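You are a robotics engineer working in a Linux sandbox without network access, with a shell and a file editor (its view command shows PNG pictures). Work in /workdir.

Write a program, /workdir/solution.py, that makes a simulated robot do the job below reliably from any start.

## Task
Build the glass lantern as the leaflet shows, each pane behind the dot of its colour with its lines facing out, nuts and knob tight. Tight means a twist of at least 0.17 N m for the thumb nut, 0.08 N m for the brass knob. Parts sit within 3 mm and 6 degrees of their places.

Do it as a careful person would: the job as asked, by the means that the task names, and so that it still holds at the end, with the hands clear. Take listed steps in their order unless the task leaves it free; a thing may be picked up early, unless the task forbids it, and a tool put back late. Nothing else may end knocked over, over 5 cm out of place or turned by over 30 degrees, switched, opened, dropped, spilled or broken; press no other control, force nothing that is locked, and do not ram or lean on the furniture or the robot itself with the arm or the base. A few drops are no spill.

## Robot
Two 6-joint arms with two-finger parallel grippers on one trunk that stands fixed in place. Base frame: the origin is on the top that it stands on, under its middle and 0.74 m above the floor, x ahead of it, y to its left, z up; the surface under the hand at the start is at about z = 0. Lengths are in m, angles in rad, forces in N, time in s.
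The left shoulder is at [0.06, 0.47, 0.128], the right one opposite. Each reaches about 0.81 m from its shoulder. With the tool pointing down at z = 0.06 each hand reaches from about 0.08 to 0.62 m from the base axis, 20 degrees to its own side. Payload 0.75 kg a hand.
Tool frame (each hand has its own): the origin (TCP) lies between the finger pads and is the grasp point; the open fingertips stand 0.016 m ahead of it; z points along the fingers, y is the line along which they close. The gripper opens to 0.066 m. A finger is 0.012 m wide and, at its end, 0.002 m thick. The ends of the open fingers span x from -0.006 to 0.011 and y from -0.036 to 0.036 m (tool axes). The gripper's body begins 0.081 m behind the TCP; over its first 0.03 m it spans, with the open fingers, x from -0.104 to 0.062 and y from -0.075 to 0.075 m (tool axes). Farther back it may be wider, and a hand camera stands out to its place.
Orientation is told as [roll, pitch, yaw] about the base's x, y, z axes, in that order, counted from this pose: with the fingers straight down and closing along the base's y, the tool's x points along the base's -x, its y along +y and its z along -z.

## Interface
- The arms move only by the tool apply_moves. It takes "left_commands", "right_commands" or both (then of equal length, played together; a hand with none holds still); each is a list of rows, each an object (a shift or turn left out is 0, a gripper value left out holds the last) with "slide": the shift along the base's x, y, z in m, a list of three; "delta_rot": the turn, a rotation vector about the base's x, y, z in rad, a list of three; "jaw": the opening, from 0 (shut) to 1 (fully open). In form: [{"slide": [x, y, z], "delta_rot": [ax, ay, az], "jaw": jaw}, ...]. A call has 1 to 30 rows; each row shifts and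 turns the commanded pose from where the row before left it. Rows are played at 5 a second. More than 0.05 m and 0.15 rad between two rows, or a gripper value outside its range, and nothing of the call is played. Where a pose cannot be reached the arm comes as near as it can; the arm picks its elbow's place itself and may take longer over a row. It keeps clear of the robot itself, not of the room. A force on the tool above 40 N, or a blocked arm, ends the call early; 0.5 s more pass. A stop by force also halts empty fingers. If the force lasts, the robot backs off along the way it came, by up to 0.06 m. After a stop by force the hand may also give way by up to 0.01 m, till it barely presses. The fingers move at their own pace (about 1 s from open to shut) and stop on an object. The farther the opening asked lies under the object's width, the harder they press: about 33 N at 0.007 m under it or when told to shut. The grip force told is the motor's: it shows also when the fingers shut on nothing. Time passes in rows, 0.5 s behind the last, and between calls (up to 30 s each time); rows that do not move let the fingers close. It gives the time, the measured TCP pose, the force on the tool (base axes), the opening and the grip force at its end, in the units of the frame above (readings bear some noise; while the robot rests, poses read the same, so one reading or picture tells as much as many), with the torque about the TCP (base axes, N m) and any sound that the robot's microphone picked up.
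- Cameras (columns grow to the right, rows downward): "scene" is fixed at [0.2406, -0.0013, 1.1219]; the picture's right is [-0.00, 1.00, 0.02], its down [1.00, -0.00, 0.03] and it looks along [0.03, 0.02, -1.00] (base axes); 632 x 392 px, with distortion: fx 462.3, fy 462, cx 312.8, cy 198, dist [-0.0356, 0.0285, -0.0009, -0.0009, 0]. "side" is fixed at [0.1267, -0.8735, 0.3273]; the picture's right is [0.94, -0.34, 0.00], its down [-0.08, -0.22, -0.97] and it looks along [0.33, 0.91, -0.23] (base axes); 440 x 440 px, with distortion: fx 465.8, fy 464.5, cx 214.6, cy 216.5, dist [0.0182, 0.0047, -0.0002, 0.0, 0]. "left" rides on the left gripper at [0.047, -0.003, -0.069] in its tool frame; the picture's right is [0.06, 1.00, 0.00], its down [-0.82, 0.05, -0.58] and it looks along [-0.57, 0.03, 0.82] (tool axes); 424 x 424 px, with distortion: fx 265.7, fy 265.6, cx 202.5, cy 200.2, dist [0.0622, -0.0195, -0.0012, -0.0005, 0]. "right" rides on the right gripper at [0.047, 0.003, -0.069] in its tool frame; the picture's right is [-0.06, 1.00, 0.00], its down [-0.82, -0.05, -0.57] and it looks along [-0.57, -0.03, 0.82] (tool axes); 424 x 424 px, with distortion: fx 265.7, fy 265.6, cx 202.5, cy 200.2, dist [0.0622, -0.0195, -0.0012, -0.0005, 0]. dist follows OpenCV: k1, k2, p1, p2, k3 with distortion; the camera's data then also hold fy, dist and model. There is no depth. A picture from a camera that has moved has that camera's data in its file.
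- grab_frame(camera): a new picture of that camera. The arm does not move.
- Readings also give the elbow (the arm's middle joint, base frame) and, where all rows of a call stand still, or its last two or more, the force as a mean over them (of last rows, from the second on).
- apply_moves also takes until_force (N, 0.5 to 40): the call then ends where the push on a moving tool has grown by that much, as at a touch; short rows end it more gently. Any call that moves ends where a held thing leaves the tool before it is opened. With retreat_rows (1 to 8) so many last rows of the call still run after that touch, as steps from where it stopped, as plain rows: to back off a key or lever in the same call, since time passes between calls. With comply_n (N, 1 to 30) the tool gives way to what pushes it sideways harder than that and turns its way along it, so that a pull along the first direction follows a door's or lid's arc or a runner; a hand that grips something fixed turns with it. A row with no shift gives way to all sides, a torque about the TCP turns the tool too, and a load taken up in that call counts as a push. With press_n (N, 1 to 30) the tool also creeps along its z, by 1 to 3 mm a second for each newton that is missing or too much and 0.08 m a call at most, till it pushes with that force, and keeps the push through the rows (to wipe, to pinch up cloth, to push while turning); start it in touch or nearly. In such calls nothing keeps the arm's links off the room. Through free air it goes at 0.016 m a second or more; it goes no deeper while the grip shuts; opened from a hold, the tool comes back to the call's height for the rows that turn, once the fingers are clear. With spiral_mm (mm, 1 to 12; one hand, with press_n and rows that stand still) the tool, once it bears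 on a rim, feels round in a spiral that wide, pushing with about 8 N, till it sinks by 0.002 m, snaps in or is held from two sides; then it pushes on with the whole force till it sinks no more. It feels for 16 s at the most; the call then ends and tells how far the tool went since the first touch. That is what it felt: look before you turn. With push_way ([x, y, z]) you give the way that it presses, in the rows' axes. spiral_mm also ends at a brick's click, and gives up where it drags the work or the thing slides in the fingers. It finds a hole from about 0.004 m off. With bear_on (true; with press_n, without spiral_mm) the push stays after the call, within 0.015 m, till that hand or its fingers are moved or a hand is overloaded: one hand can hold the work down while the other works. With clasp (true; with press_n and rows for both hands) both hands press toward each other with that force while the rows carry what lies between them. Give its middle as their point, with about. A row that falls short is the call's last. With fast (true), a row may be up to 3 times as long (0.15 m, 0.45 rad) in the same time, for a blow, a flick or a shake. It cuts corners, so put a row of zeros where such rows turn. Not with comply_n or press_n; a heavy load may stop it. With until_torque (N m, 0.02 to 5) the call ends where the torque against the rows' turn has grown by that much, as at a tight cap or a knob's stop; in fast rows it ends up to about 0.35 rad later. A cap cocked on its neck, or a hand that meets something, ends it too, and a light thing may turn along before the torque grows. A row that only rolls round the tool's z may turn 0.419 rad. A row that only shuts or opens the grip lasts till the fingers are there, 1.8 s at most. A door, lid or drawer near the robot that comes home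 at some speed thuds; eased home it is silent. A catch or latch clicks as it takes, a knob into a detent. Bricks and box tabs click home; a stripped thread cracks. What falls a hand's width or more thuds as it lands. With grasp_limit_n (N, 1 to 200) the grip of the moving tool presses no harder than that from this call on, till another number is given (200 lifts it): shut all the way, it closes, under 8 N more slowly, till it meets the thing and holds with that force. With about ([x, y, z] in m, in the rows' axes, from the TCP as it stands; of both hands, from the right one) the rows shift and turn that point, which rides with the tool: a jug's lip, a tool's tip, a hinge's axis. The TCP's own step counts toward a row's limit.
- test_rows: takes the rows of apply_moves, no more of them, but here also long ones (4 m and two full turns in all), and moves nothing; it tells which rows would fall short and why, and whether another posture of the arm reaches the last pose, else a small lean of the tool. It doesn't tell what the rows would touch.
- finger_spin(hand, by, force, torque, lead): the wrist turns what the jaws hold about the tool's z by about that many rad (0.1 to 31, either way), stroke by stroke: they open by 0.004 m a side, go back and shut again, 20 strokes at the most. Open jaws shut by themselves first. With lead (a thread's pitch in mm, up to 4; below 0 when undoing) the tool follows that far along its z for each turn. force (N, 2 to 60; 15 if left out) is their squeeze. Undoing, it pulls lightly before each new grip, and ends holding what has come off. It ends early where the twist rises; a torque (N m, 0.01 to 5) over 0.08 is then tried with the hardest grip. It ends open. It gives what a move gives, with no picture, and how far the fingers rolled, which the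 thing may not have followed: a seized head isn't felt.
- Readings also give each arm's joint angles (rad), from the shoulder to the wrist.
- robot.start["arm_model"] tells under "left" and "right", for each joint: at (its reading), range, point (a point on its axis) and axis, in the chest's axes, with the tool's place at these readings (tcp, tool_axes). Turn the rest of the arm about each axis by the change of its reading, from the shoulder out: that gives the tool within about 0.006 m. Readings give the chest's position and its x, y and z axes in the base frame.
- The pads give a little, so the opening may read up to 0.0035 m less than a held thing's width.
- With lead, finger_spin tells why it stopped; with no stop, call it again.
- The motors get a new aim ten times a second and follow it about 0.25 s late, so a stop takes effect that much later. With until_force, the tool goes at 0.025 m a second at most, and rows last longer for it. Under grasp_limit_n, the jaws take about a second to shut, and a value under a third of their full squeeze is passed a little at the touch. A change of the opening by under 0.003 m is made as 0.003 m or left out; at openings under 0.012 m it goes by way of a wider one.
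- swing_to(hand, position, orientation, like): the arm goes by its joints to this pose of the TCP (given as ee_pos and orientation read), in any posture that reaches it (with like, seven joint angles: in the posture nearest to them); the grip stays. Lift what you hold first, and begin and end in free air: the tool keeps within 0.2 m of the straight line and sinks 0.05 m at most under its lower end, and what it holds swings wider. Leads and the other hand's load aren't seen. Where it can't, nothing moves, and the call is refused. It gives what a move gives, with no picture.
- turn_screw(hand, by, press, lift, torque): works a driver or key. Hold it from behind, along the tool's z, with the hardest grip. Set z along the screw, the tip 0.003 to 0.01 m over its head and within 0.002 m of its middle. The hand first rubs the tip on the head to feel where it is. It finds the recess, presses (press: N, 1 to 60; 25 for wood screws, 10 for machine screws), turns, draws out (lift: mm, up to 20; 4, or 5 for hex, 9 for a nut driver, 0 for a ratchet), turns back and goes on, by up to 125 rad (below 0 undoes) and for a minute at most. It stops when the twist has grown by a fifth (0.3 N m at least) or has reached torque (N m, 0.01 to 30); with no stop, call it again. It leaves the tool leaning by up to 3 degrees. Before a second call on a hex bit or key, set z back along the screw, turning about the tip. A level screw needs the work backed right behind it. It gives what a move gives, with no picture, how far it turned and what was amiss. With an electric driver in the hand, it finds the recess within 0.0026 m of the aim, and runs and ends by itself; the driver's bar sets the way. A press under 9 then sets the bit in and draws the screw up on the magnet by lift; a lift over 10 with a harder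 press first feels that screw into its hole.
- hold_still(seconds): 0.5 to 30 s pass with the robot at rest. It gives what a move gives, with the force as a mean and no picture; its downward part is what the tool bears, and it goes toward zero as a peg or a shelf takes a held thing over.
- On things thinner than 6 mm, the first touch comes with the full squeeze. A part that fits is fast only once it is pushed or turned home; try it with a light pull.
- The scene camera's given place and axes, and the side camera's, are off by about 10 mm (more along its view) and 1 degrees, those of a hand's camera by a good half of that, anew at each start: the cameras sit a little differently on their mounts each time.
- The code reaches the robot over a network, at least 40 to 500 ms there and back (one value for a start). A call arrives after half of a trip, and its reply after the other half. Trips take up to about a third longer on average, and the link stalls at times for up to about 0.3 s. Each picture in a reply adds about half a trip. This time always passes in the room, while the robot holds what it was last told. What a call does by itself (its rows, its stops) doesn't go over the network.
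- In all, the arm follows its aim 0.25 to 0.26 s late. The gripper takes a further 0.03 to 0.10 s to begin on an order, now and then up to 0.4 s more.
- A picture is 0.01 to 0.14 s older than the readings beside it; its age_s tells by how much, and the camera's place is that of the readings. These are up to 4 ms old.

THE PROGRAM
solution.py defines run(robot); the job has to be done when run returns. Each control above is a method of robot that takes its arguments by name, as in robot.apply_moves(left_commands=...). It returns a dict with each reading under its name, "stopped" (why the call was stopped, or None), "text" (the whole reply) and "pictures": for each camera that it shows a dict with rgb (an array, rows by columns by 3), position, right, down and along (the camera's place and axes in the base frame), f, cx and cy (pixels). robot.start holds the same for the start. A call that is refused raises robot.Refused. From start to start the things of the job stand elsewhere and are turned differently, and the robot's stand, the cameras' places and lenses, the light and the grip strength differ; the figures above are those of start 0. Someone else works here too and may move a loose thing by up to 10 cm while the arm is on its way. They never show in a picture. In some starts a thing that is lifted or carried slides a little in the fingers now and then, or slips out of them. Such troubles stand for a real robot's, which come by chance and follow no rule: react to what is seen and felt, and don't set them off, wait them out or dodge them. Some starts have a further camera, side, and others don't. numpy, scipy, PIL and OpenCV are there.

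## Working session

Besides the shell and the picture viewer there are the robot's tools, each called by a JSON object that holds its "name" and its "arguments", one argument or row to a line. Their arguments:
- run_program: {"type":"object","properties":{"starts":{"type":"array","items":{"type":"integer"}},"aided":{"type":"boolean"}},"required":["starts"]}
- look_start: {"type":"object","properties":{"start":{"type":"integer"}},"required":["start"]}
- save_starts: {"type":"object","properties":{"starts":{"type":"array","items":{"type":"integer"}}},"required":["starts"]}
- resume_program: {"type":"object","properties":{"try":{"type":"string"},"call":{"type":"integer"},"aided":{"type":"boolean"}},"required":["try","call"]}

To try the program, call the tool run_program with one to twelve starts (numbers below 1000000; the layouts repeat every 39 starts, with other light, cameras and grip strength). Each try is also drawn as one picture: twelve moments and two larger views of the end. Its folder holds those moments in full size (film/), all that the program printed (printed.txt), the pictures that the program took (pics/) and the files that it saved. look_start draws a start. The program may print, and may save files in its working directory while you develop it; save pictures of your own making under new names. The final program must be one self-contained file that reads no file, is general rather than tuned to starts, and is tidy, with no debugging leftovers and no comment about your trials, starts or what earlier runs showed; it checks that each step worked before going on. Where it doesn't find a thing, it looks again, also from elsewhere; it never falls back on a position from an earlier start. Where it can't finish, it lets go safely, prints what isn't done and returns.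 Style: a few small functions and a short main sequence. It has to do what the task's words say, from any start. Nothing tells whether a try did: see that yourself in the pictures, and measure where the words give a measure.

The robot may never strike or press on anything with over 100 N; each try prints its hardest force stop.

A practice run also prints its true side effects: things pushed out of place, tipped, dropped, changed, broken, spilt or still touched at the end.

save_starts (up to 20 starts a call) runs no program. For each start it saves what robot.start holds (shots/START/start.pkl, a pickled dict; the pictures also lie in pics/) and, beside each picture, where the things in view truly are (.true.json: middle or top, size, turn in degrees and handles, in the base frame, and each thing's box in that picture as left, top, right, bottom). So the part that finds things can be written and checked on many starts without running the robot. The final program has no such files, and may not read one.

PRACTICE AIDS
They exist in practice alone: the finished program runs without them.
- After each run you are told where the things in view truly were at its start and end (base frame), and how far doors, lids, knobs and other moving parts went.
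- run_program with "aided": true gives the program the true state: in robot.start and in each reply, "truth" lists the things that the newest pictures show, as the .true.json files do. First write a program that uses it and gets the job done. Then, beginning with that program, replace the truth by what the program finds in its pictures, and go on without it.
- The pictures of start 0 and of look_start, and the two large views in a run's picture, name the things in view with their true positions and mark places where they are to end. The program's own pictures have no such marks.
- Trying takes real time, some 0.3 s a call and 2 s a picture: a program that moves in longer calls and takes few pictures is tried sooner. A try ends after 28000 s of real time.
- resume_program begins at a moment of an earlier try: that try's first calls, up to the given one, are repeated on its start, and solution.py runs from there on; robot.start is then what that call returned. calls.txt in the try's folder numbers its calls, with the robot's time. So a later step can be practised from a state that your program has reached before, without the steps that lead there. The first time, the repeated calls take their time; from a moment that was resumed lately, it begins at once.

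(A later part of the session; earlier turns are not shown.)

```bash
cd /workdir && cat src/b_arm.py && cat src/f_bench.py
```

```text
# ---------------------------------------------------------------- the arms

JOINT_LOW = np.array([-3.0, -1.5, 0.2, -2.8, 0.3, -3.02])
JOINT_HIGH = np.array([3.0, 1.36, 2.8, 2.8, 2.12, 3.02])
WRIST_REACH = 0.595
OPEN = 0.066
FINGER = Solid([(x * half, y, z) for half, ys, z in [(0.0065, (0, 0.002), 0.016), (0.03, (0.002, 0.025), -0.048),
                                                     (0.022, (0.002, 0.028), -0.081)] for x in (-1, 1) for y in ys])
HAND = [box((-0.033, 0.033), (-0.078, 0.078), (-0.112, -0.081)),
        box((-0.045, 0.045), (-0.05, 0.05), (-0.24, -0.112)),
        box((0.03, 0.063), (-0.013, 0.013), (-0.11, -0.066)),
        box((-0.105, -0.03), (-0.025, 0.025), (-0.15, -0.09))]
HAND_POINTS = np.vstack([FINGER.points * [side, side, 1] + side * 0.03 * Y for side in (1, -1)] + [part.points for part in HAND])


def fingers(T, opening):
    return [FINGER.at(T @ pose(side * opening / 2 * Y, np.diag([side, side, 1]))) for side in (1, -1)]


def hand(T, opening):
    return fingers(T, opening) + [solid.at(T) for solid in HAND]


def friction(q):
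    """The middle and the half width of the band within which a joint does not follow its command."""
    forearm = np.sin(q[1] + q[2])
    load = np.sin(q[1]) + forearm
    return (np.array([0, 3.8 * forearm - 18 * load, -6.8 * forearm, 0, 0, 0]) / 1000,
            np.array([2.2, 4.3 + 10.5 * load, 8.5, 1.7, 4.5, 2]) / 1000)


def give(q):
    """How far the commands must lie beyond the joints for each newton that the upright tool pushes down with."""
    forearm = np.sin(q[1] + q[2])
    return np.array([0, np.sin(q[1]) + forearm, forearm, 0, 0, 0]) * 0.0023


def rows_between(A, B):
    slide, turn = B[:3, 3] - A[:3, 3], six_of(B @ inv(A))[3:]
    count = 1 + int(max(norm(slide) / 0.048, norm(turn) / 0.145))
    return [{"slide": list(slide / count), "delta_rot": list(turn / count)} for _ in range(count)]


class Arm:
    """One arm, moved in true poses: its joint offsets and its friction are made up for here."""

    def __init__(self, robot, side):
        self.robot, self.side = robot, side
        model = robot.start["arm_model"][side]
        chain = np.vstack([np.array(model["point"])[[1, 3, 5]], model["tcp"]])
        self.shoulder = chain[0] + robot.start["chest position"]
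        self.links = norm(np.diff(chain, axis=0), axis=1)
        self.feet = [lathe([(0.117, 0), (0.117, 0.07), (0.09, 0.095)], self.shoulder * [1, 1, 0], 24),
                     lathe([(0.058, 0), (0.058, 0.075)], sides=24)]
        self.offsets, self.shift = np.zeros(6), np.zeros(3)
        self.sightings = []
        self.held = None
        self.grip = None
        self.read(robot.start)
        self.bracket = inv(self.tcp) @ camera_pose(robot.start["pictures"][side])
        self.mount = self.bracket
        self.aim = self.resting_aim

    def forward(self, q):
        T = pose(self.shoulder, rot(Z * q[0]) @ rot(Y * q[1])) @ pose(Z * self.links[0], rot(Y * q[2]))
        return T @ pose(Z * self.links[1], rot(Z * q[3]) @ rot(Y * q[4])) @ pose(Z * self.links[2], rot(Z * q[5]))

    def wrist(self, T):
        return T[:3, 3] - self.links[2] * T[:3, 2] - self.shoulder

    def joints(self, T):
        wrist, (upper, fore, _) = self.wrist(T), self.links
        elbow = np.arccos(np.clip((wrist @ wrist - upper ** 2 - fore ** 2) / (2 * upper * fore), -1, 1))
        pitch = np.arctan2(norm(wrist[:2]), wrist[2]) - np.arctan2(fore * np.sin(elbow), upper + fore * np.cos(elbow))
        M = (rot(Z * bearing(wrist)) @ rot(Y * (pitch + elbow))).T @ T[:3, :3]
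        return np.array([bearing(wrist), pitch, elbow, np.arctan2(M[1, 2], M[0, 2]),
                         np.arccos(np.clip(M[2, 2], -1, 1)), np.arctan2(M[2, 1], -M[2, 0])])

    def readings_for(self, T):
        return wrap(self.joints(T) - self.offsets)

    def reaches(self, T):
        """Whether the joints allow a pose, and the robot does not take it to be too near the arm's foot or the trunk's."""
        q = self.readings_for(T)
        for foot in self.feet:
            if foot.distance(T[:3, 3]) < 0.1 and foot.distance(carry(self.forward(q), HAND_POINTS)).min() < 0:
                return False
        return norm(self.wrist(T)) < WRIST_REACH + 0.001 and (JOINT_LOW < q).all() and (q < JOINT_HIGH).all()

    def within_reach(self, T, pivot=None):
        """The pose, tipped about the pivot just as far as the arm's length and the bend of its wrist need."""
        pivot = T[:3, 3] if pivot is None else pivot
        for _ in range(40):
            wrist = self.wrist(T)
            excess = norm(wrist) - WRIST_REACH
            if excess > 1e-4:
                gain = np.cross(wrist / norm(wrist), wrist + self.shoulder - pivot) * [1, 1, 0]
                T = turned_about(T, pivot, gain / norm(gain) * min(0.05, excess / norm(gain)))
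                continue
            q = self.joints(T)
            overbent = q[4] - self.offsets[4] - JOINT_HIGH[4]
            if overbent < 0:
                break
            T = turned_about(T, pivot, T[:3, :3] @ rot(-q[5] * Z) @ Y * -min(0.05, overbent + 0.002))
        return T

    def span(self, points):
        """The level distance from the shoulder."""
        return norm((points - self.shoulder)[..., :2], axis=-1)

    def radial(self, position):
        return bearing(position - self.shoulder)

    @property
    def tcp(self):
        return self.forward(self.q + self.offsets)

    @property
    def resting_aim(self):
        """About where the robot itself sets the joints' commands, at the start and after a stop."""
        return self.q + 1.2 * friction(self.q)[0]

    def read(self, reply):
        axes = Rotation.from_euler("xyz", reply[self.side + "_orientation"]).as_matrix() @ DOWN
        self.reading = pose(reply[self.side + "_ee_pos"], axes)
        self.q = self.joints(pose(self.shift) @ self.reading)
        self.opening = reply[self.side + "_gripper_width"]
        self.reply = reply
        self.carry_along()

    def carry_along(self):
        if self.held:
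            self.held.pose = self.tcp @ self.grip

    def attitude(self, T):
        """A pose as position, lean and an azimuth that counts whole turns the way the wrist joint does."""
        lean, q = lean_of(T), self.readings_for(T)
        azimuth = bearing((rot(-lean) @ T[:3, :3] @ DOWN)[:, 0])
        return np.r_[T[:3, 3], lean, q[0] - q[5] + wrap(azimuth - q[0] + q[5])]

    def line(self, A, B, stride=0.035):
        """Evenly spaced poses from A (left out) to B."""
        a, b = self.attitude(A), self.attitude(B)
        count = 1 + int(max(norm((b - a)[:3]) / stride, norm((b - a)[3:]) / 0.12))
        return [self.within_reach(pose(s[:3], tool_axes(s[6], s[3:6]))) for s in np.linspace(a, b, count + 1)[1:]]

    def command(self, rows, **options):
        try:
            self.read(self.robot.apply_moves(**{self.side + "_commands": rows}, **options))
        except self.robot.Refused as refusal:
            self.aim = self.resting_aim
            raise Trouble(refusal) from refusal
        if self.reply["stopped"] or "out of reach" in self.reply["text"]:
            self.aim = self.resting_aim
            return False
        return True

    def play(self, aims, opening=None, pause=1, **options):
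        """Takes the joints' commands through the aims; tells whether nothing stopped it."""
        rows = []
        for aim in aims:
            rows += rows_between(self.forward(self.aim), self.forward(aim))
            self.aim = aim
        rows += [{"slide": [0, 0, 0]} for _ in range(pause)]
        if opening is not None:
            rows[0]["jaw"] = opening / OPEN
        return all(self.command(rows[first:first + 30], **options) for first in range(0, len(rows), 30))

    def follow(self, path, opening=None, learn=0.3):
        """Moves through the poses, and learns this share of what the arm is left off the last one."""
        aims, q = [], self.q
        for T in path:
            goal = self.readings_for(T)
            sag, band = friction(goal)
            aims.append(goal + sag + np.clip(20 * (goal - q), -band, band))
            q = (q + goal) / 2
        if not self.play(aims, opening):
            raise Trouble(self.reply["stopped"] or "the %s arm does not get there" % self.side)
        self.aim = self.aim - learn * (goal - self.q)

    def go(self, *goals, stride=0.035, **options):
        """Moves in straight lines through the goals, easing into the last."""
        path = [self.tcp]
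        for goal in goals:
            path += self.line(path[-1], goal, stride)
        a, b = self.attitude(path[-2]), self.attitude(path[-1])
        if norm(a - b) > 0.008:
            path[-1:-1] = [pose(s[:3], tool_axes(s[6], s[3:6])) for s in (b + 0.4 * (a - b), b + 0.1 * (a - b))]
        self.follow(path[1:], **options)

    def alight(self, T):
        """Comes down on a pose from above, the last of the way by what the readings show to be left, unless it is blocked."""
        self.go(*[self.within_reach(lifted(T, height)) for height in (0.01, 0.0025)], stride=0.01)
        for _ in range(5):
            if not 0.0009 < (self.tcp - T)[2, 3] < 0.008 or not self.play([self.aim + 0.8 * (self.readings_for(T) - self.q)]):
                break

    def relax(self):
        """Takes back any push, by commanding the pose that the arm is in."""
        self.play([self.q + friction(self.q)[0]])

    def jaws(self, opening, force=None):
        limit = {} if force is None else {"grasp_limit_n": force}
        self.command([{"jaw": opening / OPEN}], **limit)


# ---------------------------------------------------------------- the bench

CELL = 0.002
CELLS = np.dstack(np.meshgrid(np.arange(-0.03, 0.82, CELL), np.arange(-0.64, 0.64, CELL), [0.0], indexing="ij"))
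LOW_THINGS = Solid([(x, y, z) for x in (-0.1, 0.9) for y in (-0.9, 0.9) for z in (0, 0.05)])


class Bench:
    """The arms, and all that is known to stand on the table."""

    def __init__(self, robot):
        self.arms = [Arm(robot, "left"), Arm(robot, "right")]
        self.base = Part("base", pose())
        self.parts, self.places, self.dots, self.letdowns = [], [], [], []
        self.stands = [lathe([(0.046, 0), (0.046, 0.05)]), lathe([(0.022, 0), (0.022, 0.6)])]
        self.stands += [lathe([(0.1, 0), (0.1, 0.07), (0.08, 0.1)], arm.shoulder * [1, 1, 0]) for arm in self.arms]
        self.walls = []
        self.clutter = np.ones(CELLS.shape[:2])
        self.surveys = 0
        self.builder, self.watcher = self.arms[0], None
        self.due, self.workpiece = None, None
        self.mismatch = pose()

    @property
    def fixtures(self):
        return self.stands + self.walls

    def obstacles(self, *without):
        return self.fixtures + solids_of(part for part in self.parts if part not in without)

    def other(self, arm):
        return self.arms[arm is self.arms[0]]

    def nearer_arm(self, T):
        return min(self.arms, key=lambda arm: arm.span(T[:3, 3]))

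    def loose(self, kind):
        return [part for part in self.parts if part.kind == kind and not part.seated]

    def seated(self, kind):
        return [part for part in self.parts if part.kind == kind and part.seated]

    @property
    def built(self):
        return [part for part in self.parts if part.seated]

    def from_clutter(self, points):
        """How far points on the table are from the holders and from things that are no part of the job."""
        cells = np.moveaxis((points - CELLS[0, 0])[..., :2] / CELL, -1, 0)
        return ndimage.map_coordinates(self.clutter, cells, order=1, mode="nearest")

    def room(self, points, *without):
        """How far points on the table are from anything at all."""
        distances = [solid.distance(points + Z * 0.007) for solid in self.obstacles(*without)]
        return np.min(distances + [self.from_clutter(points)], axis=0)

    def shift_lantern(self, change):
        for part in self.built:
            part.pose = change @ part.pose


def load_of(arm, T, opening):
    """The hand and what it holds, at a pose, with room for that to slide down in the fingers."""
    held = [solid.at(lifted(T @ arm.grip, -slide)) for solid in arm.held.shape.solids for slide in (0, 0.012)] if arm.held else []
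    return hand(T, opening) + held


def park_pose(arm):
    return pose(arm.shoulder * [1, 1.17, 0] + [0.19, 0, 0.28], tool_axes(0.0))


def route(bench, arm, goal):
    """Corners of a way to the goal that rises, crosses over everything and comes down."""
    other, start, ways = bench.other(arm), arm.tcp, []
    obstacles = bench.obstacles(arm.held) + [LOW_THINGS] + hand(other.tcp, other.opening)
    homeward = (park_pose(arm) - (start + goal) / 2)[:3, 3] * [1, 1, 0]
    for detour, height in itertools.product((0 * X, homeward / 4, homeward / 2, 0.1 * X), (0.1, 0.15, 0.19, 0.23, 0.27, 0.31)):
        corners = [arm.within_reach(lifted(T, max(0, height - T[2, 3]))) for T in (start, goal)]
        if detour.any():
            line = arm.line(*corners)
            corners.insert(1, arm.within_reach(pose(detour) @ line[len(line) // 2]))
        path = [T for pair in zip(corners, corners[1:]) for T in arm.line(*pair)]
        room = 0.03
        for T in path:
            room = gap(load_of(arm, T, OPEN), obstacles, room) if arm.reaches(T) else -1
            if room < 0:
                break
        ways.append((room, corners))
        if room > 0.022:
            break
    room, corners = max(ways, key=lambda way: round(way[0] / 0.003))
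    if room < 0:
        raise Trouble("no free way for the %s arm" % arm.side)
    return corners + [goal] * int(corners[-1][2, 3] > goal[2, 3] + 0.001)


def park(bench, arm):
    if apart(arm.tcp, park_pose(arm)) > 0.05:
        arm.go(*route(bench, arm, park_pose(arm)), opening=None if arm.held else OPEN)


def travel(bench, arm, goal, **options):
    bench.watcher = None
    park(bench, bench.other(arm))
    arm.go(*route(bench, arm, goal), **options)


def first_free(bench, arm, poses, others=()):
    """The first of some poses that the open hand can take with room to spare."""
    obstacles = bench.obstacles() + [LOW_THINGS] + list(others)
    for T in poses:
        if arm.reaches(T) and (arm.wrist(T) + arm.shoulder)[0] > 0.03 and gap(hand(T, OPEN), obstacles) > 0.025:
            return T
    raise Trouble("the %s hand has no room to look from" % arm.side)
```

```bash
cd /workdir && cat src/c_vision.py src/d_shapes.py
```

```text
# ---------------------------------------------------------------- pictures

def camera_pose(picture):
    axes = np.array([picture["right"], picture["down"], picture["along"]]).T
    return pose(picture["position"], Rotation.from_matrix(axes).as_matrix())


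def sample(image, uv):
    uv = uv.astype(np.float32)
    return cv2.remap(image, uv[..., 0], uv[..., 1], cv2.INTER_CUBIC, borderMode=cv2.BORDER_REPLICATE)


def grain_of(image, faint):
    """How clearly an edge runs through each pixel, as a vector at twice the angle of its normal."""
    smooth = np.log(cv2.GaussianBlur(image.clip(0), (0, 0), 0.7) + 40)
    gx, gy = (cv2.Sobel(smooth, cv2.CV_32F, *order) for order in ((1, 0), (0, 1)))
    xx, yy, xy = (cv2.transform(a * b, np.ones((1, 3))) for a, b in ((gx, gx), (gy, gy), (gx, gy)))
    return np.dstack([xx - yy, 2 * xy]) / (xx + yy + faint)[..., None]


def tint_of(rgb):
    """Red over green, green over blue, and brightness, as logarithms."""
    return np.log(rgb.clip(0) + 12) @ np.array([[1, 0, 0], [-1, 1, 1], [0, -1, 0]], np.float32)


class View:
    """A picture with its lens, its camera's pose and, in the camera's frame, the fingers that hide some of it."""

    def __init__(self, picture):
        self.rgb = picture["rgb"]
        self.focal = np.array([picture["f"], picture.get("fy", picture["f"])])
        self.centre = np.array([picture["cx"], picture["cy"]])
        self.distortion = np.array(picture.get("dist", np.zeros(5)), float)
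        self.pose = camera_pose(picture)
        self.blinds = []

    @property
    def image(self):
        return self.rgb.astype(np.float32)

    def project(self, points):
        p = carry(inv(self.pose), points)
        x, y = np.moveaxis(p[..., :2] / np.maximum(p[..., 2:], 1e-3), -1, 0).clip(-3, 3)
        k1, k2, p1, p2, k3 = self.distortion
        r = np.minimum(x * x + y * y, 2)
        bulge = 1 + r * (k1 + r * (k2 + r * k3))
        return self.centre + self.focal * np.stack([x * bulge + 2 * p1 * x * y + p2 * (r + 2 * x * x),
                                                    y * bulge + 2 * p2 * x * y + p1 * (r + 2 * y * y)], -1)

    def rays(self, uv):
        flat = cv2.undistortPoints(((uv - self.centre) / self.focal).reshape(-1, 1, 2), np.eye(3), self.distortion)
        return np.c_[flat.reshape(-1, 2), np.ones(len(flat))] @ self.pose[:3, :3].T

    def grain(self):
        return cv2.GaussianBlur(grain_of(self.image, 0.1), (0, 0), 1.2)

    def unhidden(self):
        """A mask of the pixels that the blinds leave free."""
        height, width = self.rgb.shape[:2]
        uv = np.stack(np.meshgrid(np.arange(2.0, width, 4), np.arange(2.0, height, 4)), -1)
        free = self.shows(self.pose[:3, 3] + self.rays(uv)).reshape(uv.shape[:2]).astype(np.float32)
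        return cv2.resize(cv2.erode(free, np.ones((3, 3))), (width, height))

    def frames(self, uv):
        return ((uv > 3) & (uv < np.array(self.rgb.shape[1::-1]) - 4)).all(-1)

    def shows(self, points, others=()):
        seen, local = self.frames(self.project(points)), carry(inv(self.pose), points)
        for solid in self.blinds:
            seen[seen] = ~solid.hides(local[seen], 0 * Z, 0.0015)
        for solid in others:
            seen[seen] = ~solid.hides(points[seen], self.pose[:3, 3], 0.0005)
        return seen


# An outline is an array with a row for each point on an edge: the point, the edge's direction, a direction
# across it, and whether the picture gets brighter (1) or darker (-1) that way, or may do either (0).

def circle(radius, height, count, change=0, at=np.zeros(3)):
    angles = (np.arange(count) + 0.5) * 2 * np.pi / count
    out = heading(angles)
    return np.c_[at + radius * out + height * Z, heading(angles + np.pi / 2), out, np.full(count, change)]


def segment(a, b, across, count, change=0):
    a, b = np.array(a, float), np.array(b, float)
    share = (np.arange(count)[:, None] + 0.5) / count
    return np.c_[a + share * (b - a), np.tile(np.r_[(b - a) / norm(b - a), across, change], (count, 1))]


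def flanks(profile, eye, count, change=0, at=np.zeros(3)):
    """The silhouette of a body of revolution."""
    lines, eye = [np.zeros((0, 10))], eye - at
    for (r0, z0), (r1, z1) in zip(profile, profile[1:]):
        cosine = (r0 + (r1 - r0) * (eye[2] - z0) / (z1 - z0 + 1e-9)) / (norm(eye[:2]) + 1e-9)
        for side in (1, -1) if abs(cosine) < 1 else ():
            out = heading(bearing(eye) + side * np.arccos(cosine))
            lines.append(segment(at + r0 * out + z0 * Z, at + r1 * out + z1 * Z, out, count, change))
    return np.vstack(lines)


def outline_in(view, shape, T, others=()):
    """What a view shows of a shape's outline at a pose: points, pixels, normals and brightness changes."""
    eye = carry(inv(T), view.pose[:3, 3])
    outline = shape.outline(eye)
    for solid in () if shape.clear else shape.solids:
        outline = outline[~solid.hides(outline[:, :3], eye, -0.0002)]
    outline = outline[view.shows(carry(T, outline[:, :3]), others)]
    points = carry(T, outline[:, :3])
    uv = view.project(points)
    along, across = (view.project(points + 1e-4 * outline[:, i:i + 3] @ T[:3, :3].T) - uv for i in (3, 6))
    normal = along[:, ::-1] * [1, -1] / (norm(along, axis=1, keepdims=True) + 1e-12)
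    normal *= np.where((normal * across).sum(1) < 0, -1, 1)[:, None]
    spread = norm(along, axis=1) * norm(points - view.pose[:3, 3], axis=1) > 0.12e-4 * view.focal[0]
    return points[spread], uv[spread], normal[spread], outline[spread, 9]


def nearest_edges(view, uv, normal, change, span):
    """For each pixel, how far along its normal the likeliest edge lies, and how clear that edge is."""
    steps = np.arange(-span - 1, span + 1.01, 0.5)
    image, line = view.image, uv[:, None] + steps[:, None] * normal[:, None]
    profile = sum(sample(image, line + side * normal[:, None, ::-1] * [1, -1]) for side in (-1, 0, 1)) / 3
    slope = profile[:, 2:] - profile[:, :-2]
    strength = norm(slope, axis=2) * (change[:, None] * slope.sum(2) >= 0)
    strength *= 100 / (profile[:, 1:-1].max(2).clip(0) + 40)
    before, peak, after, steps = strength[:, :-2], strength[:, 1:-1], strength[:, 2:], steps[2:-2]
    score = np.minimum(peak, 25) * ((peak >= before) & (peak > after)) * np.exp(-(steps / span) ** 2)
    best = np.arange(len(uv)), score.argmax(1)
    bend = np.minimum(before[best] - 2 * peak[best] + after[best], -1e-6)
    clarity = np.clip((peak[best] - 3) / 12, 0, 1) * (score[best] > 0)
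    return (steps[best[1]] + 0.25 * (before[best] - after[best]) / bend) * (clarity > 0), clarity


# A body is a list of parts or views that move as one, with the expected error along and about a frame's axes.
Body = collections.namedtuple("Body", "things frame freedom")
FIXED = 1e-5


def edge_terms(view, part, bodies, others, span):
    """For each point seen of a part's outline: how the bodies' motions shift it, and the nearest edge."""
    points, uv, normal, change = outline_in(view, part.shape, part.pose, others)
    if not len(points):
        return np.zeros((0, 6 * len(bodies) + 2))
    pull = np.stack([((view.project(points + 1e-5 * axis) - uv) * normal).sum(1) / 1e-5 for axis in (X, Y, Z)], 1)
    slopes = [((part in things) - (view in things)) * slope @ frame[:3, :3]
              for things, frame, _ in bodies for slope in (pull, np.cross(points - frame[:3, 3], pull))]
    return np.column_stack(slopes + list(nearest_edges(view, uv, normal, change, span)))


def adjust(views, parts, bodies, spans=(8, 5, 3, 2, 2), others=()):
    """Moves the bodies till the parts' outlines lie on the edges in the views.

    Gives for each part how well each of its points has met an edge, and the information matrix."""
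    prior = np.diag(np.concatenate([body.freedom for body in bodies]) ** -2)
    bodies, x = list(bodies), np.zeros(len(prior))
    for span in spans:
        solids = {part: part.solids for part in parts} if len(parts) > 1 else {}
        screens = [[solid for other in solids if other is not part for solid in solids[other]] for part in parts]
        terms = [np.vstack([edge_terms(view, part, bodies, screen + list(others), span) for view in views])
                 for part, screen in zip(parts, screens)]
        rows = np.vstack(terms)
        J, offset, clarity, dx = rows[:, :-2], rows[:, -2], rows[:, -1], 0 * x
        for _ in range(4):
            weight = 2 * clarity / (1 + (3 * (offset - J @ dx) / span) ** 2) ** 2
            information = J.T @ (J * weight[:, None]) + prior
            dx = np.linalg.solve(information, J.T @ (weight * offset) - prior @ x)
        x += dx
        for index, (body, step) in enumerate(zip(bodies, dx.reshape(-1, 6))):
            bodies[index] = body._replace(frame=body.frame @ motion(step))
            for thing in body.things:
                thing.pose = bodies[index].frame @ inv(body.frame) @ thing.pose
    return [(np.abs(rows[:, -2] - rows[:, :-2] @ dx) < 1) * np.sqrt(rows[:, -1]) for rows in terms], information


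def share_of(hits):
    return hits.sum() / max(len(hits), 10)


def fit(views, part, T, freedom, frame=None, spans=(8, 5, 3, 2, 2), others=()):
    """The pose near T that fits a part to the views, the share of its outline found and the information matrix."""
    part = copy.copy(part)
    part.pose = T
    hits, information = adjust(views, [part], [Body([part], T if frame is None else frame, freedom)], spans, others)
    return part.pose, share_of(hits[0]), information


def scan(views, shape, T, reach, others=(), count=4):
    """The shifts of a pose, up to the reach along each axis, that put most of the outline on edges."""
    step = min(3 * norm(view.pose[:3, 3] - carry(T, shape.solids[0].middle)) / view.focal[0] for view in views)
    axes = [np.linspace(-r, r, 1 + 2 * min(int(r / step + 0.5), 16)) * (r > step / 2) for r in reach]
    shifts = np.stack(np.meshgrid(*axes, indexing="ij"), -1)
    score = np.zeros(shifts.shape[:3])
    for view in views:
        points, _, normal, _ = outline_in(view, shape, T, others)
        for point, (nx, ny) in list(zip(points, normal))[::1 + len(points) // 150]:
            u, v = np.moveaxis(view.project(point + shifts).round().astype(int), -1, 0)
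            grain = view.grain[v.clip(0, len(view.grain) - 1), u.clip(0, view.grain.shape[1] - 1)]
            score += grain @ [nx * nx - ny * ny, 2 * nx * ny]
    peaks = score == ndimage.maximum_filter(score, 3)
    return [pose(shift) @ T for shift in shifts[peaks][np.argsort(-score[peaks])[:count]]]


# ---------------------------------------------------------------- the parts

COLOURS = ["red", "orange", "yellow", "green", "blue", "purple"]
BASE_RADIUS, BASE_TOP, RAIL_TOP = 0.0954, 0.02, 0.0246
POST_HEIGHT, PANE_HEIGHT, RING_HEIGHT = 0.106, 0.1, 0.008
EAVES = BASE_TOP + POST_HEIGHT
ROOF = EAVES + RING_HEIGHT
RING_RADIUS, RING_BORE, ROD_CIRCLE = 0.088, 0.03, 0.072
PANE_CIRCLE = ROD_CIRCLE * np.cos(SIXTH / 2)
RODS = [ROD_CIRCLE * heading((k + 0.5) * SIXTH) for k in range(6)]
ROD_TOPS = [0.131, 0.143] * 3


class Shape:
    def __init__(self, outline, *solids, clear=False):
        self.outline, self.solids, self.clear = outline, solids, clear


def rim(radius, near, far, eye, count, change=0):
    """A circle that lies at one height on the eye's side, and at another beyond."""
    line = circle(radius, far, count, change)
    line[line[:, 6:9] @ eye > radius, 2] = near
    return line


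def base_outline(eye):
    lines = [rim(BASE_RADIUS, 0.0017, BASE_TOP - 0.0033, eye, 90, 1)]
    for k in range(6):
        out, along = heading(k * SIXTH), heading(k * SIXTH + np.pi / 2)
        lines.append(circle(0.0096, BASE_TOP + 0.0003, 14, -1, 0.08 * out))
        for side in (1, -1):
            middle = (PANE_CIRCLE + side * 0.002) * out + RAIL_TOP * Z
            lines.append(segment(middle - 0.026 * along, middle + 0.026 * along, side * out, 8, -1))
    return np.vstack(lines)


def rods_outline(eye):
    lines = [base_outline(eye)]
    for rod, top in zip(RODS, ROD_TOPS):
        lines += [flanks([(0.003, 0.03), (0.003, 0.122)], eye, 8, at=rod), circle(0.0021, top, 6, at=rod),
                  flanks([(0.003, 0.126), (0.003, top - 0.001)], eye, int((top - 0.124) / 0.002), at=rod)]
    return np.vstack(lines)


def post_outline(eye):
    """The grooves open a sixth of a turn to either side of the post's x axis."""
    skin = np.vstack([circle(0.012, POST_HEIGHT, 40), circle(0.012, 0, 24),
                      flanks([(0.012, 0), (0.012, POST_HEIGHT)], eye, 20)])
    lines, top = [circle(0.0034, POST_HEIGHT, 14, 1)], POST_HEIGHT * Z
    for angle in (SIXTH, -SIXTH):
        out, along = heading(angle), heading(angle + np.pi / 2)
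        skin = skin[skin[:, 6:9] @ out < 0.95]
        lines.append(segment(0.006 * out - 0.003 * along + top, 0.006 * out + 0.003 * along + top, out, 6))
        for wall in (0.0035 * along, -0.0035 * along):
            lines.append(segment(0.0067 * out + wall + top, 0.011 * out + wall + top, -wall / norm(wall), 6))
            lines.append(segment(0.0115 * out + wall, 0.0115 * out + wall + top, -wall / norm(wall), 6))
    return np.vstack(lines + [skin])


def pane_outline(eye):
    """The lined face looks along the pane's y axis."""
    lines, top = [], PANE_HEIGHT * Z
    for side in (1, -1):
        face, end = side * 0.003 * Y, side * 0.029 * X
        for level in (0 * Z, top):
            lines.append(segment(level + face - 0.028 * X, level + face + 0.028 * X, side * Y, 16))
            lines.append(segment(level + end - 0.002 * Y, level + end + 0.002 * Y, side * X, 4))
        lines += [segment(end + edge, end + edge + top, side * X, 12) for edge in (face, -face)]
    return np.vstack(lines)


def ring_outline(eye):
    lines = [rim(RING_RADIUS, 0.0006, RING_HEIGHT - 0.0006, eye, 160), rim(RING_BORE, RING_HEIGHT, 0, eye, 60)]
    return np.vstack(lines + [circle(0.0036, RING_HEIGHT, 16, 1, rod) for rod in RODS])


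def cup_outline(eye):
    foot = circle(0.0242, 0, 36)
    return np.vstack([foot[foot[:, 6:9] @ eye > 0.025], circle(0.025, 0.032, 36), circle(0.0219, 0.032, 36),
                      circle(0.022, 0.0055, 36), flanks([(0.0242, 0), (0.025, 0.032)], eye, 8)])


def turned_shape(profiles, circles):
    """A shape from convex (radius, height) profiles and its sharp rims as (radius, height)."""
    rims = [circle(r, z, 12 + int(r * 900)) for r, z in circles]
    return Shape(lambda eye: np.vstack(rims + [flanks(profile, eye, 8) for profile in profiles]),
                 *[lathe(profile, sides=16) for profile in profiles])


SHAPES = {
    "base": Shape(base_outline, lathe([(BASE_RADIUS, 0), (BASE_RADIUS, BASE_TOP - 0.0033)], sides=24),
                  *[lathe([(0.003, BASE_TOP), (0.003, top)], rod, 6) for rod, top in zip(RODS, ROD_TOPS)]),
    "cup": Shape(cup_outline, lathe([(0.0242, 0), (0.025, 0.032)], sides=16), clear=True),
    "candle": turned_shape([[(0.02, 0), (0.02, 0.0485)]], [(0.02, 0), (0.02, 0.0485)]),
    "post": Shape(post_outline, lathe([(0.012, 0), (0.012, POST_HEIGHT)])),
    "pane": Shape(pane_outline, box((-0.029, 0.029), (-0.003, 0.003), (0, PANE_HEIGHT))),
    "ring": Shape(ring_outline, lathe([(RING_RADIUS, 0), (RING_RADIUS, RING_HEIGHT)], sides=36), clear=True),
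    "nut": turned_shape([[(0.0125, 0), (0.0125, 0.012)]], [(0.0125, 0), (0.0125, 0.012), (0.003, 0.012)]),
    "cap": turned_shape([[(0.034, 0.006), (0.034, 0.0075)], [(0.0213, 0), (0.0213, 0.0267)],
                         [(0.026, 0.0267), (0.003, 0.0376)], [(0.003, 0.0376), (0.003, 0.0445)]],
                        [(0.034, 0.0075), (0.026, 0.0267)]),
    "knob": turned_shape([[(0.0076, 0), (0.0076, 0.008)], [(0.0076, 0.0083), (0.0125, 0.0115), (0.0125, 0.023), (0.001, 0.0295)]],
                         [(0.0076, 0), (0.0076, 0.008), (0.0125, 0.0115), (0.0125, 0.023)]),
}


class Part:
    def __init__(self, kind, T, colour=None):
        self.kind, self.pose, self.colour = kind, T, colour
        self.shape, self.handling = SHAPES[kind], HANDLING.get(kind)
        self.seated, self.lying = kind == "base", T[2, 2] < 0.7
        self.seat, self.refuges, self.watched_from = None, (), []

    @property
    def stays_lying(self):
        return self.handling is AS_IT_LIES.get(self.kind)

    @property
    def radius(self):
        return norm(self.shape.solids[0].points[:, :2], axis=1).max()

    @property
    def solids(self):
        return [solid.at(self.pose) for solid in self.shape.solids]


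def solids_of(parts):
    return [solid for part in parts for solid in part.solids]
```

```bash
cd /workdir && cat dev/hooks.py dev/dev.py dev/t3.py; cat tmp/p.sh; cat build.sh
```

```text
# ================================================================ DEV
import pickle, base64, traceback, time, copy, zlib
np.set_printoptions(precision=4, suppress=True, linewidth=170)
LOG = []; REPLIES = []; CALLS = [0]
MM = np.array([1e3, 1e3, 1e3, 57.3, 57.3, 57.3])


class Proxy:
    def __init__(s, robot):
        s._r = robot; s.start = robot.start; s.Refused = robot.Refused

    def __getattr__(s, name):
        if name.startswith('__'): raise AttributeError(name)
        f = getattr(s._r, name)

        def call(**kw):
            r = f(**kw); CALLS[0] += 1
            q = dict(r); q['pictures'] = {k: dict(p, rgb=cv2.imencode('.png', p['rgb'])[1]) for k, p in (r.get('pictures') or {}).items()}
            with open('replies.pkl', 'ab') as file: pickle.dump((CALLS[0], name, kw, q), file)
            REPLIES.append((CALLS[0], name, kw, dict(q, pictures={})))
            if r.get('stopped'): print('  [%d] STOP' % CALLS[0], name, r['stopped'])
            return r
        return call


def note(kind, **kw):
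    LOG.append(dict(kind=kind, call=CALLS[0], **kw))


def dump(robot):
    pickle.dump(dict(log=LOG, replies=REPLIES, start=dict(robot.start)), open('log.pkl', 'wb'))


def truth(robot, word):
    return [(np.array(t['centre']), np.radians(t['yaw']), t['name']) for t in robot.start['truth'] if word in t['name']]


class _P(pickle.Pickler):
    def persistent_id(s, o):
        if isinstance(o, Proxy): return 'robot'
        if isinstance(o, type) and o.__name__ in ('Arm', 'Part', 'View', 'Bench', 'Solid', 'Shape') and globals().get(o.__name__) is o: return 'class ' + o.__name__
        if isinstance(o, np.ndarray) and o.size > 20000: return 'none'
        return None


def checkpoint(name, state):
    import io
    f = io.BytesIO(); _P(f).dump(state); note('checkpoint', name=name, blob=zlib.compress(f.getvalue()))
    print('== checkpoint', name, 'call', CALLS[0])


def restore(robot, blob):
    import io
    u = pickle.Unpickler(io.BytesIO(zlib.decompress(blob)))
    u.persistent_load = lambda k: robot if k == 'robot' else None if k == 'none' else globals()[k[6:]]
    return u.load()


import sys as _sys
SKIP = globals().get('SKIP', ())
_O = {k: globals()[k] for k in 'run snap refit line_up plan spot_base read_table roll tighten find_lantern lane_for install shift_part study_base see_seated leave recover close_in adjust post_watcher lines_on match'.split()}


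def err(G, T):
    return (np.r_[T[:3, 3] - G[:3, 3], six_of(T @ inv(G))[3:]] * MM).round(1)


def force(a):
    return np.round(a.reply[a.side + '_ft_force'], 1)


def snap(arm):
    v = _O['snap'](arm); note('view', tag=_sys._getframe(1).f_code.co_name, side=arm.side, q=arm.q, pose=v.pose, tcp=arm.tcp, opening=arm.opening); v.entry = LOG[-1]
    return v


def caller(n=2):
    f = _sys._getframe(n)
    while f.f_code.co_name in ('see_seated', 'is_seated', 'see_offset', '<lambda>', 'match'): f = f.f_back
    return f.f_code.co_name


def refit(bench, views, part, *a, **k):
    T, share = _O['refit'](bench, views, part, *a, **k); tag = _sys._getframe(1).f_code.co_name[4:] + '/' + caller(3)
    n = [len(outline_in(view, part.shape, T, solids_of(p for p in bench.parts if p is not part))[0]) for view in views]
    note('fit', tag=tag, what=part.kind, T0=part.pose, T=T, share=share, n=n, view=views[0].entry, args=a, parts=[(p.kind, p.pose) for p in bench.parts if p is not part])
    print('  %d fit %s %s %.2f n%s' % (CALLS[0], tag, part.kind, share, n), *err(part.pose, T))
    return T, share


def adjust(views, parts, *a, **k):
    hits, H = _O['adjust'](views, parts, *a, **k); LAST[:] = hits
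    return hits, H
LAST = []


def match(bench, views, body):
    part = body.things[0]; T0, B0, W0 = part.pose, bench.base.pose, views[1].pose; before = [(p.kind, p.pose, p.seated) for p in bench.parts]
    try: return _O['match'](bench, views, body)
    finally:
        S = locate(bench, part.seat); s, t = offset_of(part, S); hits = np.concatenate(LAST[1:]); M = upright(carry(S, part.seat.entry * Z))
        note('match', tag=caller(), what=part.kind, name=part.seat.name, index=bench.parts.index(part), before=before, after=[(p.kind, p.pose, p.seated) for p in bench.parts], W0=W0, body=body[1:], seat=S, entry=part.seat.entry,
             views=[v.entry for v in views], poses=[v.pose for v in views], blinds=[[b.planes for b in v.blinds] for v in views], share=share_of(LAST[0]), lshare=share_of(hits))
        print('  %d M %s %.2f/%d L %.2f/%d' % (CALLS[0], caller(), share_of(LAST[0]), len(LAST[0]), share_of(hits), len(hits)), 'off', *(s * 1e3).round(1), '%.1f' % np.degrees(t), 'tilt', *err(S, part.pose)[3:5],
              '| part', *err(T0, part.pose)[:3], '| base', *err(B0, bench.base.pose)[[0, 1, 2, 5]], '| cam', *err(M, views[1].pose @ inv(W0) @ M)[:3])


def post_watcher(bench, arm, part):
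    t = time.time(); _O['post_watcher'](bench, arm, part); w = bench.watcher; d = carry(locate(bench, part.seat), part.seat.entry * Z) - (w.tcp @ w.mount)[:3, 3]
    print('  %d WATCH %s d %.3f dip %.2f skew %.2f along %.2f lean %.2f' % (CALLS[0], w.side, norm(d), -np.arcsin(d[2] / norm(d)), wrap(bearing(d) - w.radial(part.pose[:3, 3])), heading(bearing(d)) @ arm.tcp[:3, 0], norm(lean_of(w.tcp))), '(%.1fs)' % (time.time() - t))


_feel = feel_down
def feel_down(arm, seat):
    ok = _feel(arm, seat); print('  %d FEEL' % CALLS[0], ok, *err(seat, arm.held.pose), force(arm)); return ok


def lines_on(view, T):
    m = _O['lines_on'](view, T); print('  %d LINES %.3f facing %.0f' % (CALLS[0], m, np.degrees(bearing(T[:3, 1])))); note('lines', view=view.entry, T=T, mark=m)
    return m


def spot_base(view, guess):
    T, share, H = _O['spot_base'](view, guess); print('  %d spot %.2f' % (CALLS[0], share), *err(guess, T), 'at', T[:2, 3].round(3))
    note('fit', tag='spot', what='base', T0=guess, T=T, share=share, n=0, view=view.entry, parts=[])
    return T, share, H


def study_base(bench):
    _O['study_base'](bench); print('%d STUDIED' % CALLS[0], bench.base.pose[:2, 3], '%.0f' % np.degrees(bearing(bench.base.pose[:3, 0])), bench.dots)
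    note('cal', cal=[(a.offsets, a.mount, a.bracket) for a in bench.arms], base=bench.base.pose)


def read_table(bench, survey):
    t = time.time()
    note('survey', views=[v.entry for v in survey.views], seated=[(p.kind, p.pose, p.colour) for p in bench.parts if p.seated]); e = LOG[-1]
    _O['read_table'](bench, survey)
    e['found'] = [(p.kind, p.pose, p.colour) for p in bench.parts if not p.seated]
    print('%d STOCK' % CALLS[0], {k: len(bench.loose(k)) + len(bench.seated(k)) - l.count for k, l in LOOKS.items() if len(bench.loose(k)) + len(bench.seated(k)) != l.count} or 'complete', '%.0fs' % (time.time() - t),
          *['%s(%d,%d,%d)' % (p.kind + 'L' * int(p.lying), *p.pose[:3, 3] * 1e3) for p in bench.parts if not p.seated and p.kind not in ('post', 'pane')])


def line_up(bench, arm, probe):
    h = _O['line_up'](bench, arm, probe); seat = arm.held.seat; S = locate(bench, seat); s, t = offset_of(arm.held, S)
    print('  %d LINED probe' % CALLS[0], probe[:2].round(1), 'off', ((s - Z * seat.entry) * 1e3).round(2), 'turn %.1f' % np.degrees(t), 'tilt', err(S, arm.held.pose)[3:5], force(arm))
    return h


def plan(bench, part, *a):
    t = time.time(); w = _O['plan'](bench, part, *a)
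    if w.arm: print('  %d plan %s %s %s cost %.2f lean %.2f q5 %.2f -> %.2f  (%.1fs)' % (CALLS[0], part.kind, part.colour or '', w.arm.side, w.cost, w.hold[2, 0], w.arm.joints(part.pose @ w.hold)[5], w.arm.joints(w.seat @ w.hold)[5], time.time() - t))
    else: print('  %d plan none' % CALLS[0], part.kind)
    return w


def roll(arm, angle, push, **k):
    q, T = arm.q, arm.tcp; ok = _O['roll'](arm, angle, push, **k)
    if angle: print('  %d roll %.2f did %.2f' % (CALLS[0], angle, arm.q[5] - q[5]), 'moved', ((arm.tcp - T)[:3, 3] * 1e3).round(1), 'torque %.2f' % arm.reply[arm.side + '_wrist_torque'][2], force(arm), arm.opening)
    return ok


def tighten(arm, stroke, thread):
    c, T, q0, ok = CALLS[0], arm.tcp, arm.q[5], None
    try: ok = _O['tighten'](arm, stroke, thread); return ok
    finally: print('  %d TIGHT' % CALLS[0], ok, 'push %.0f did %.2f/%.2f' % (thread.push, arm.q[5] - q0, stroke), 'moved', *((arm.tcp - T)[:3, 3] * 1e3).round(1), 'w %.1f' % (arm.opening * 1e3), 'M', *['%.0f' % (100 * q[arm.side + '_wrist_torque'][2]) for n, _, _, q in REPLIES[c + 1:]])


def find_lantern(bench, survey):
    T = bench.base.pose; t = time.time(); _O['find_lantern'](bench, survey); print('  %d LANTERN' % CALLS[0], *err(T, bench.base.pose), '%.0fs' % (time.time() - t))


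def close_in(bench, arm, part, hold, *a):
    try: _O['close_in'](bench, arm, part, hold, *a)
    finally: print('  %d grip %s opening %.4f' % (CALLS[0], part.kind, arm.opening), 'off', *err(np.eye(4), inv(part.pose @ hold) @ arm.tcp)[:3], 'h %.1f' % (offset_of(part, locate(bench, part.seat))[0][2] * 1e3) if part.seated else '')


def see_seated(bench, arm, part):
    share = _O['see_seated'](bench, arm, part)
    if _sys._getframe(2).f_code.co_name == 'leave':
        s, t = offset_of(part, locate(bench, part.seat)); print('%d RESULT' % CALLS[0], part.seat.name, (s * 1e3).round(1), '%.1f deg, share %.2f' % (np.degrees(t), share))
    return share


def lane_for(bench):
    l = _O['lane_for'](bench); print('%d LANE' % CALLS[0], l[0, :2].round(3), l[10, :2].round(3), l[-1, :2].round(3), 'over %.3f -> %.3f' % (overreach(bench, l[0]), overreach(bench, l[-1])), 'room %.3f' % (bench.room(l, *[p for p in bench.parts if p.pose[2, 3] < .006]).min() - BASE_RADIUS))
    return l


def shift_part(bench, way):
    part = way.part; p = part.pose[:2, 3].copy(); _O['shift_part'](bench, way); print('%d SHIFTED' % CALLS[0], part.kind, 'lying' * int(part.lying), p.round(3), part.pose[:2, 3].round(3))


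_settle = settle
def settle(bench, arm, part):
    print('%d SETTLE' % CALLS[0], part.seat.name); _settle(bench, arm, part)


def install(bench, seat):
    if seat.kind in SKIP: return
    print('%d ----' % CALLS[0], seat.name); _O['install'](bench, seat)


def recover(bench, *a):
    print('%d RECOVER' % CALLS[0]); _O['recover'](bench, *a)


def run(robot):
    robot = Proxy(robot)
    try: _O['run'](robot)
    except Exception: traceback.print_exc(file=_sys.stdout, limit=-4)
    dump(robot)
    print('%d END' % CALLS[0])


ONCE = set()
def once(*key):
    new = key not in ONCE; ONCE.add(key); return new


def release(bench, arm, aside, height):
    print('%d SABOTAGE release' % CALLS[0], arm.held.seat.name, aside, height)
    hover(bench, arm); arm.go(over_seat(bench, arm, height + 0.02, aside), over_seat(bench, arm, height, aside), stride=0.01)
    arm.jaws(min(OPEN, arm.held.handling.clear + 0.004)); raise Trouble('let fall')


_insert = insert
def insert(bench, arm):
    part = arm.held; name = part.seat.name; ahead = inv(locate(bench, part.seat))[:3, :3] @ arm.tcp[:3, 0] * [1, 1, 0]
    if name == 'cup' and once('cup 1'): release(bench, arm, 0.014 * ahead, 0.012)
    if name == 'cup' and once('cup 2'): release(bench, arm, -0.03 * ahead, 0.012)
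    if name == 'top ring' and once('ring'): release(bench, arm, 0.007 * ahead, 0.02)
    if name == 'cap' and once('cap'): release(bench, arm, 0.022 * ahead, 0.012)
    if name == 'post 3' and once('post 3 a'): raise Trouble('pretended')
    if name == 'post 3' and once('post 3 b'):
        _insert(bench, arm); rise(arm, 0.012); arm.go(turned_about(arm.tcp, part.pose[:3, 3], 0.9 * Z), learn=0); sink(arm, 0.008)
        print('%d SABOTAGE left on rod, turned' % CALLS[0]); arm.jaws(0.038); raise Trouble('left on the rod')
    if name == 'post 5' and (once('post 5 a') or once('post 5 b')): raise Trouble('pretended')
    _insert(bench, arm)


_fetch = fetch
def fetch(bench, seat):
    if seat.name == 'post 2' and once('yaw'):
        print('%d SABOTAGE wrong yaw' % CALLS[0])
        for p in bench.loose('post'): p.pose = p.pose @ upright(0 * Z, -0.93)
    return _fetch(bench, seat)


_install = install
def install(bench, seat):
    if seat.kind in ('pane', 'nut', 'knob'): return
    _install(bench, seat)
p () { awk -v a=$2 -v b=$3 '{n=$1; gsub(/[\[\]]/,"",n); if (n+0>=a && n+0<=b || $1=="Trouble:" && last>=a && last<=b) print; if (n+0>0) last=n+0}' runs/${R:-027}_start$1/printed.txt | sed 's/(the readings.*//; s/; the commanded.*//; s/ \+/ /g; s/ -0\.0\b/ 0/g; s/ 0\.0\b/ 0/g; s/ fit / /; s/ | base.*//' | cut -c1-${W:-130}; }
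o () { grep -E "^[0-9]+ (RESULT|RECOVER|END)|Trouble|STOP|LEAVE|Not done" runs/${R:-027}_start$1/printed.txt | sed 's/; the commanded.*//; s/ \+/ /g; s/ deg, share//; s/RESULT //' | cut -c1-110 | tr '\n' ';'; echo; }
#!/bin/bash
# usage: build.sh [dev files...]   (no argument: the final program)
cd /workdir; cat src/*.py "$@" > solution.py; python3 -m py_compile solution.py && wc -l solution.py
```

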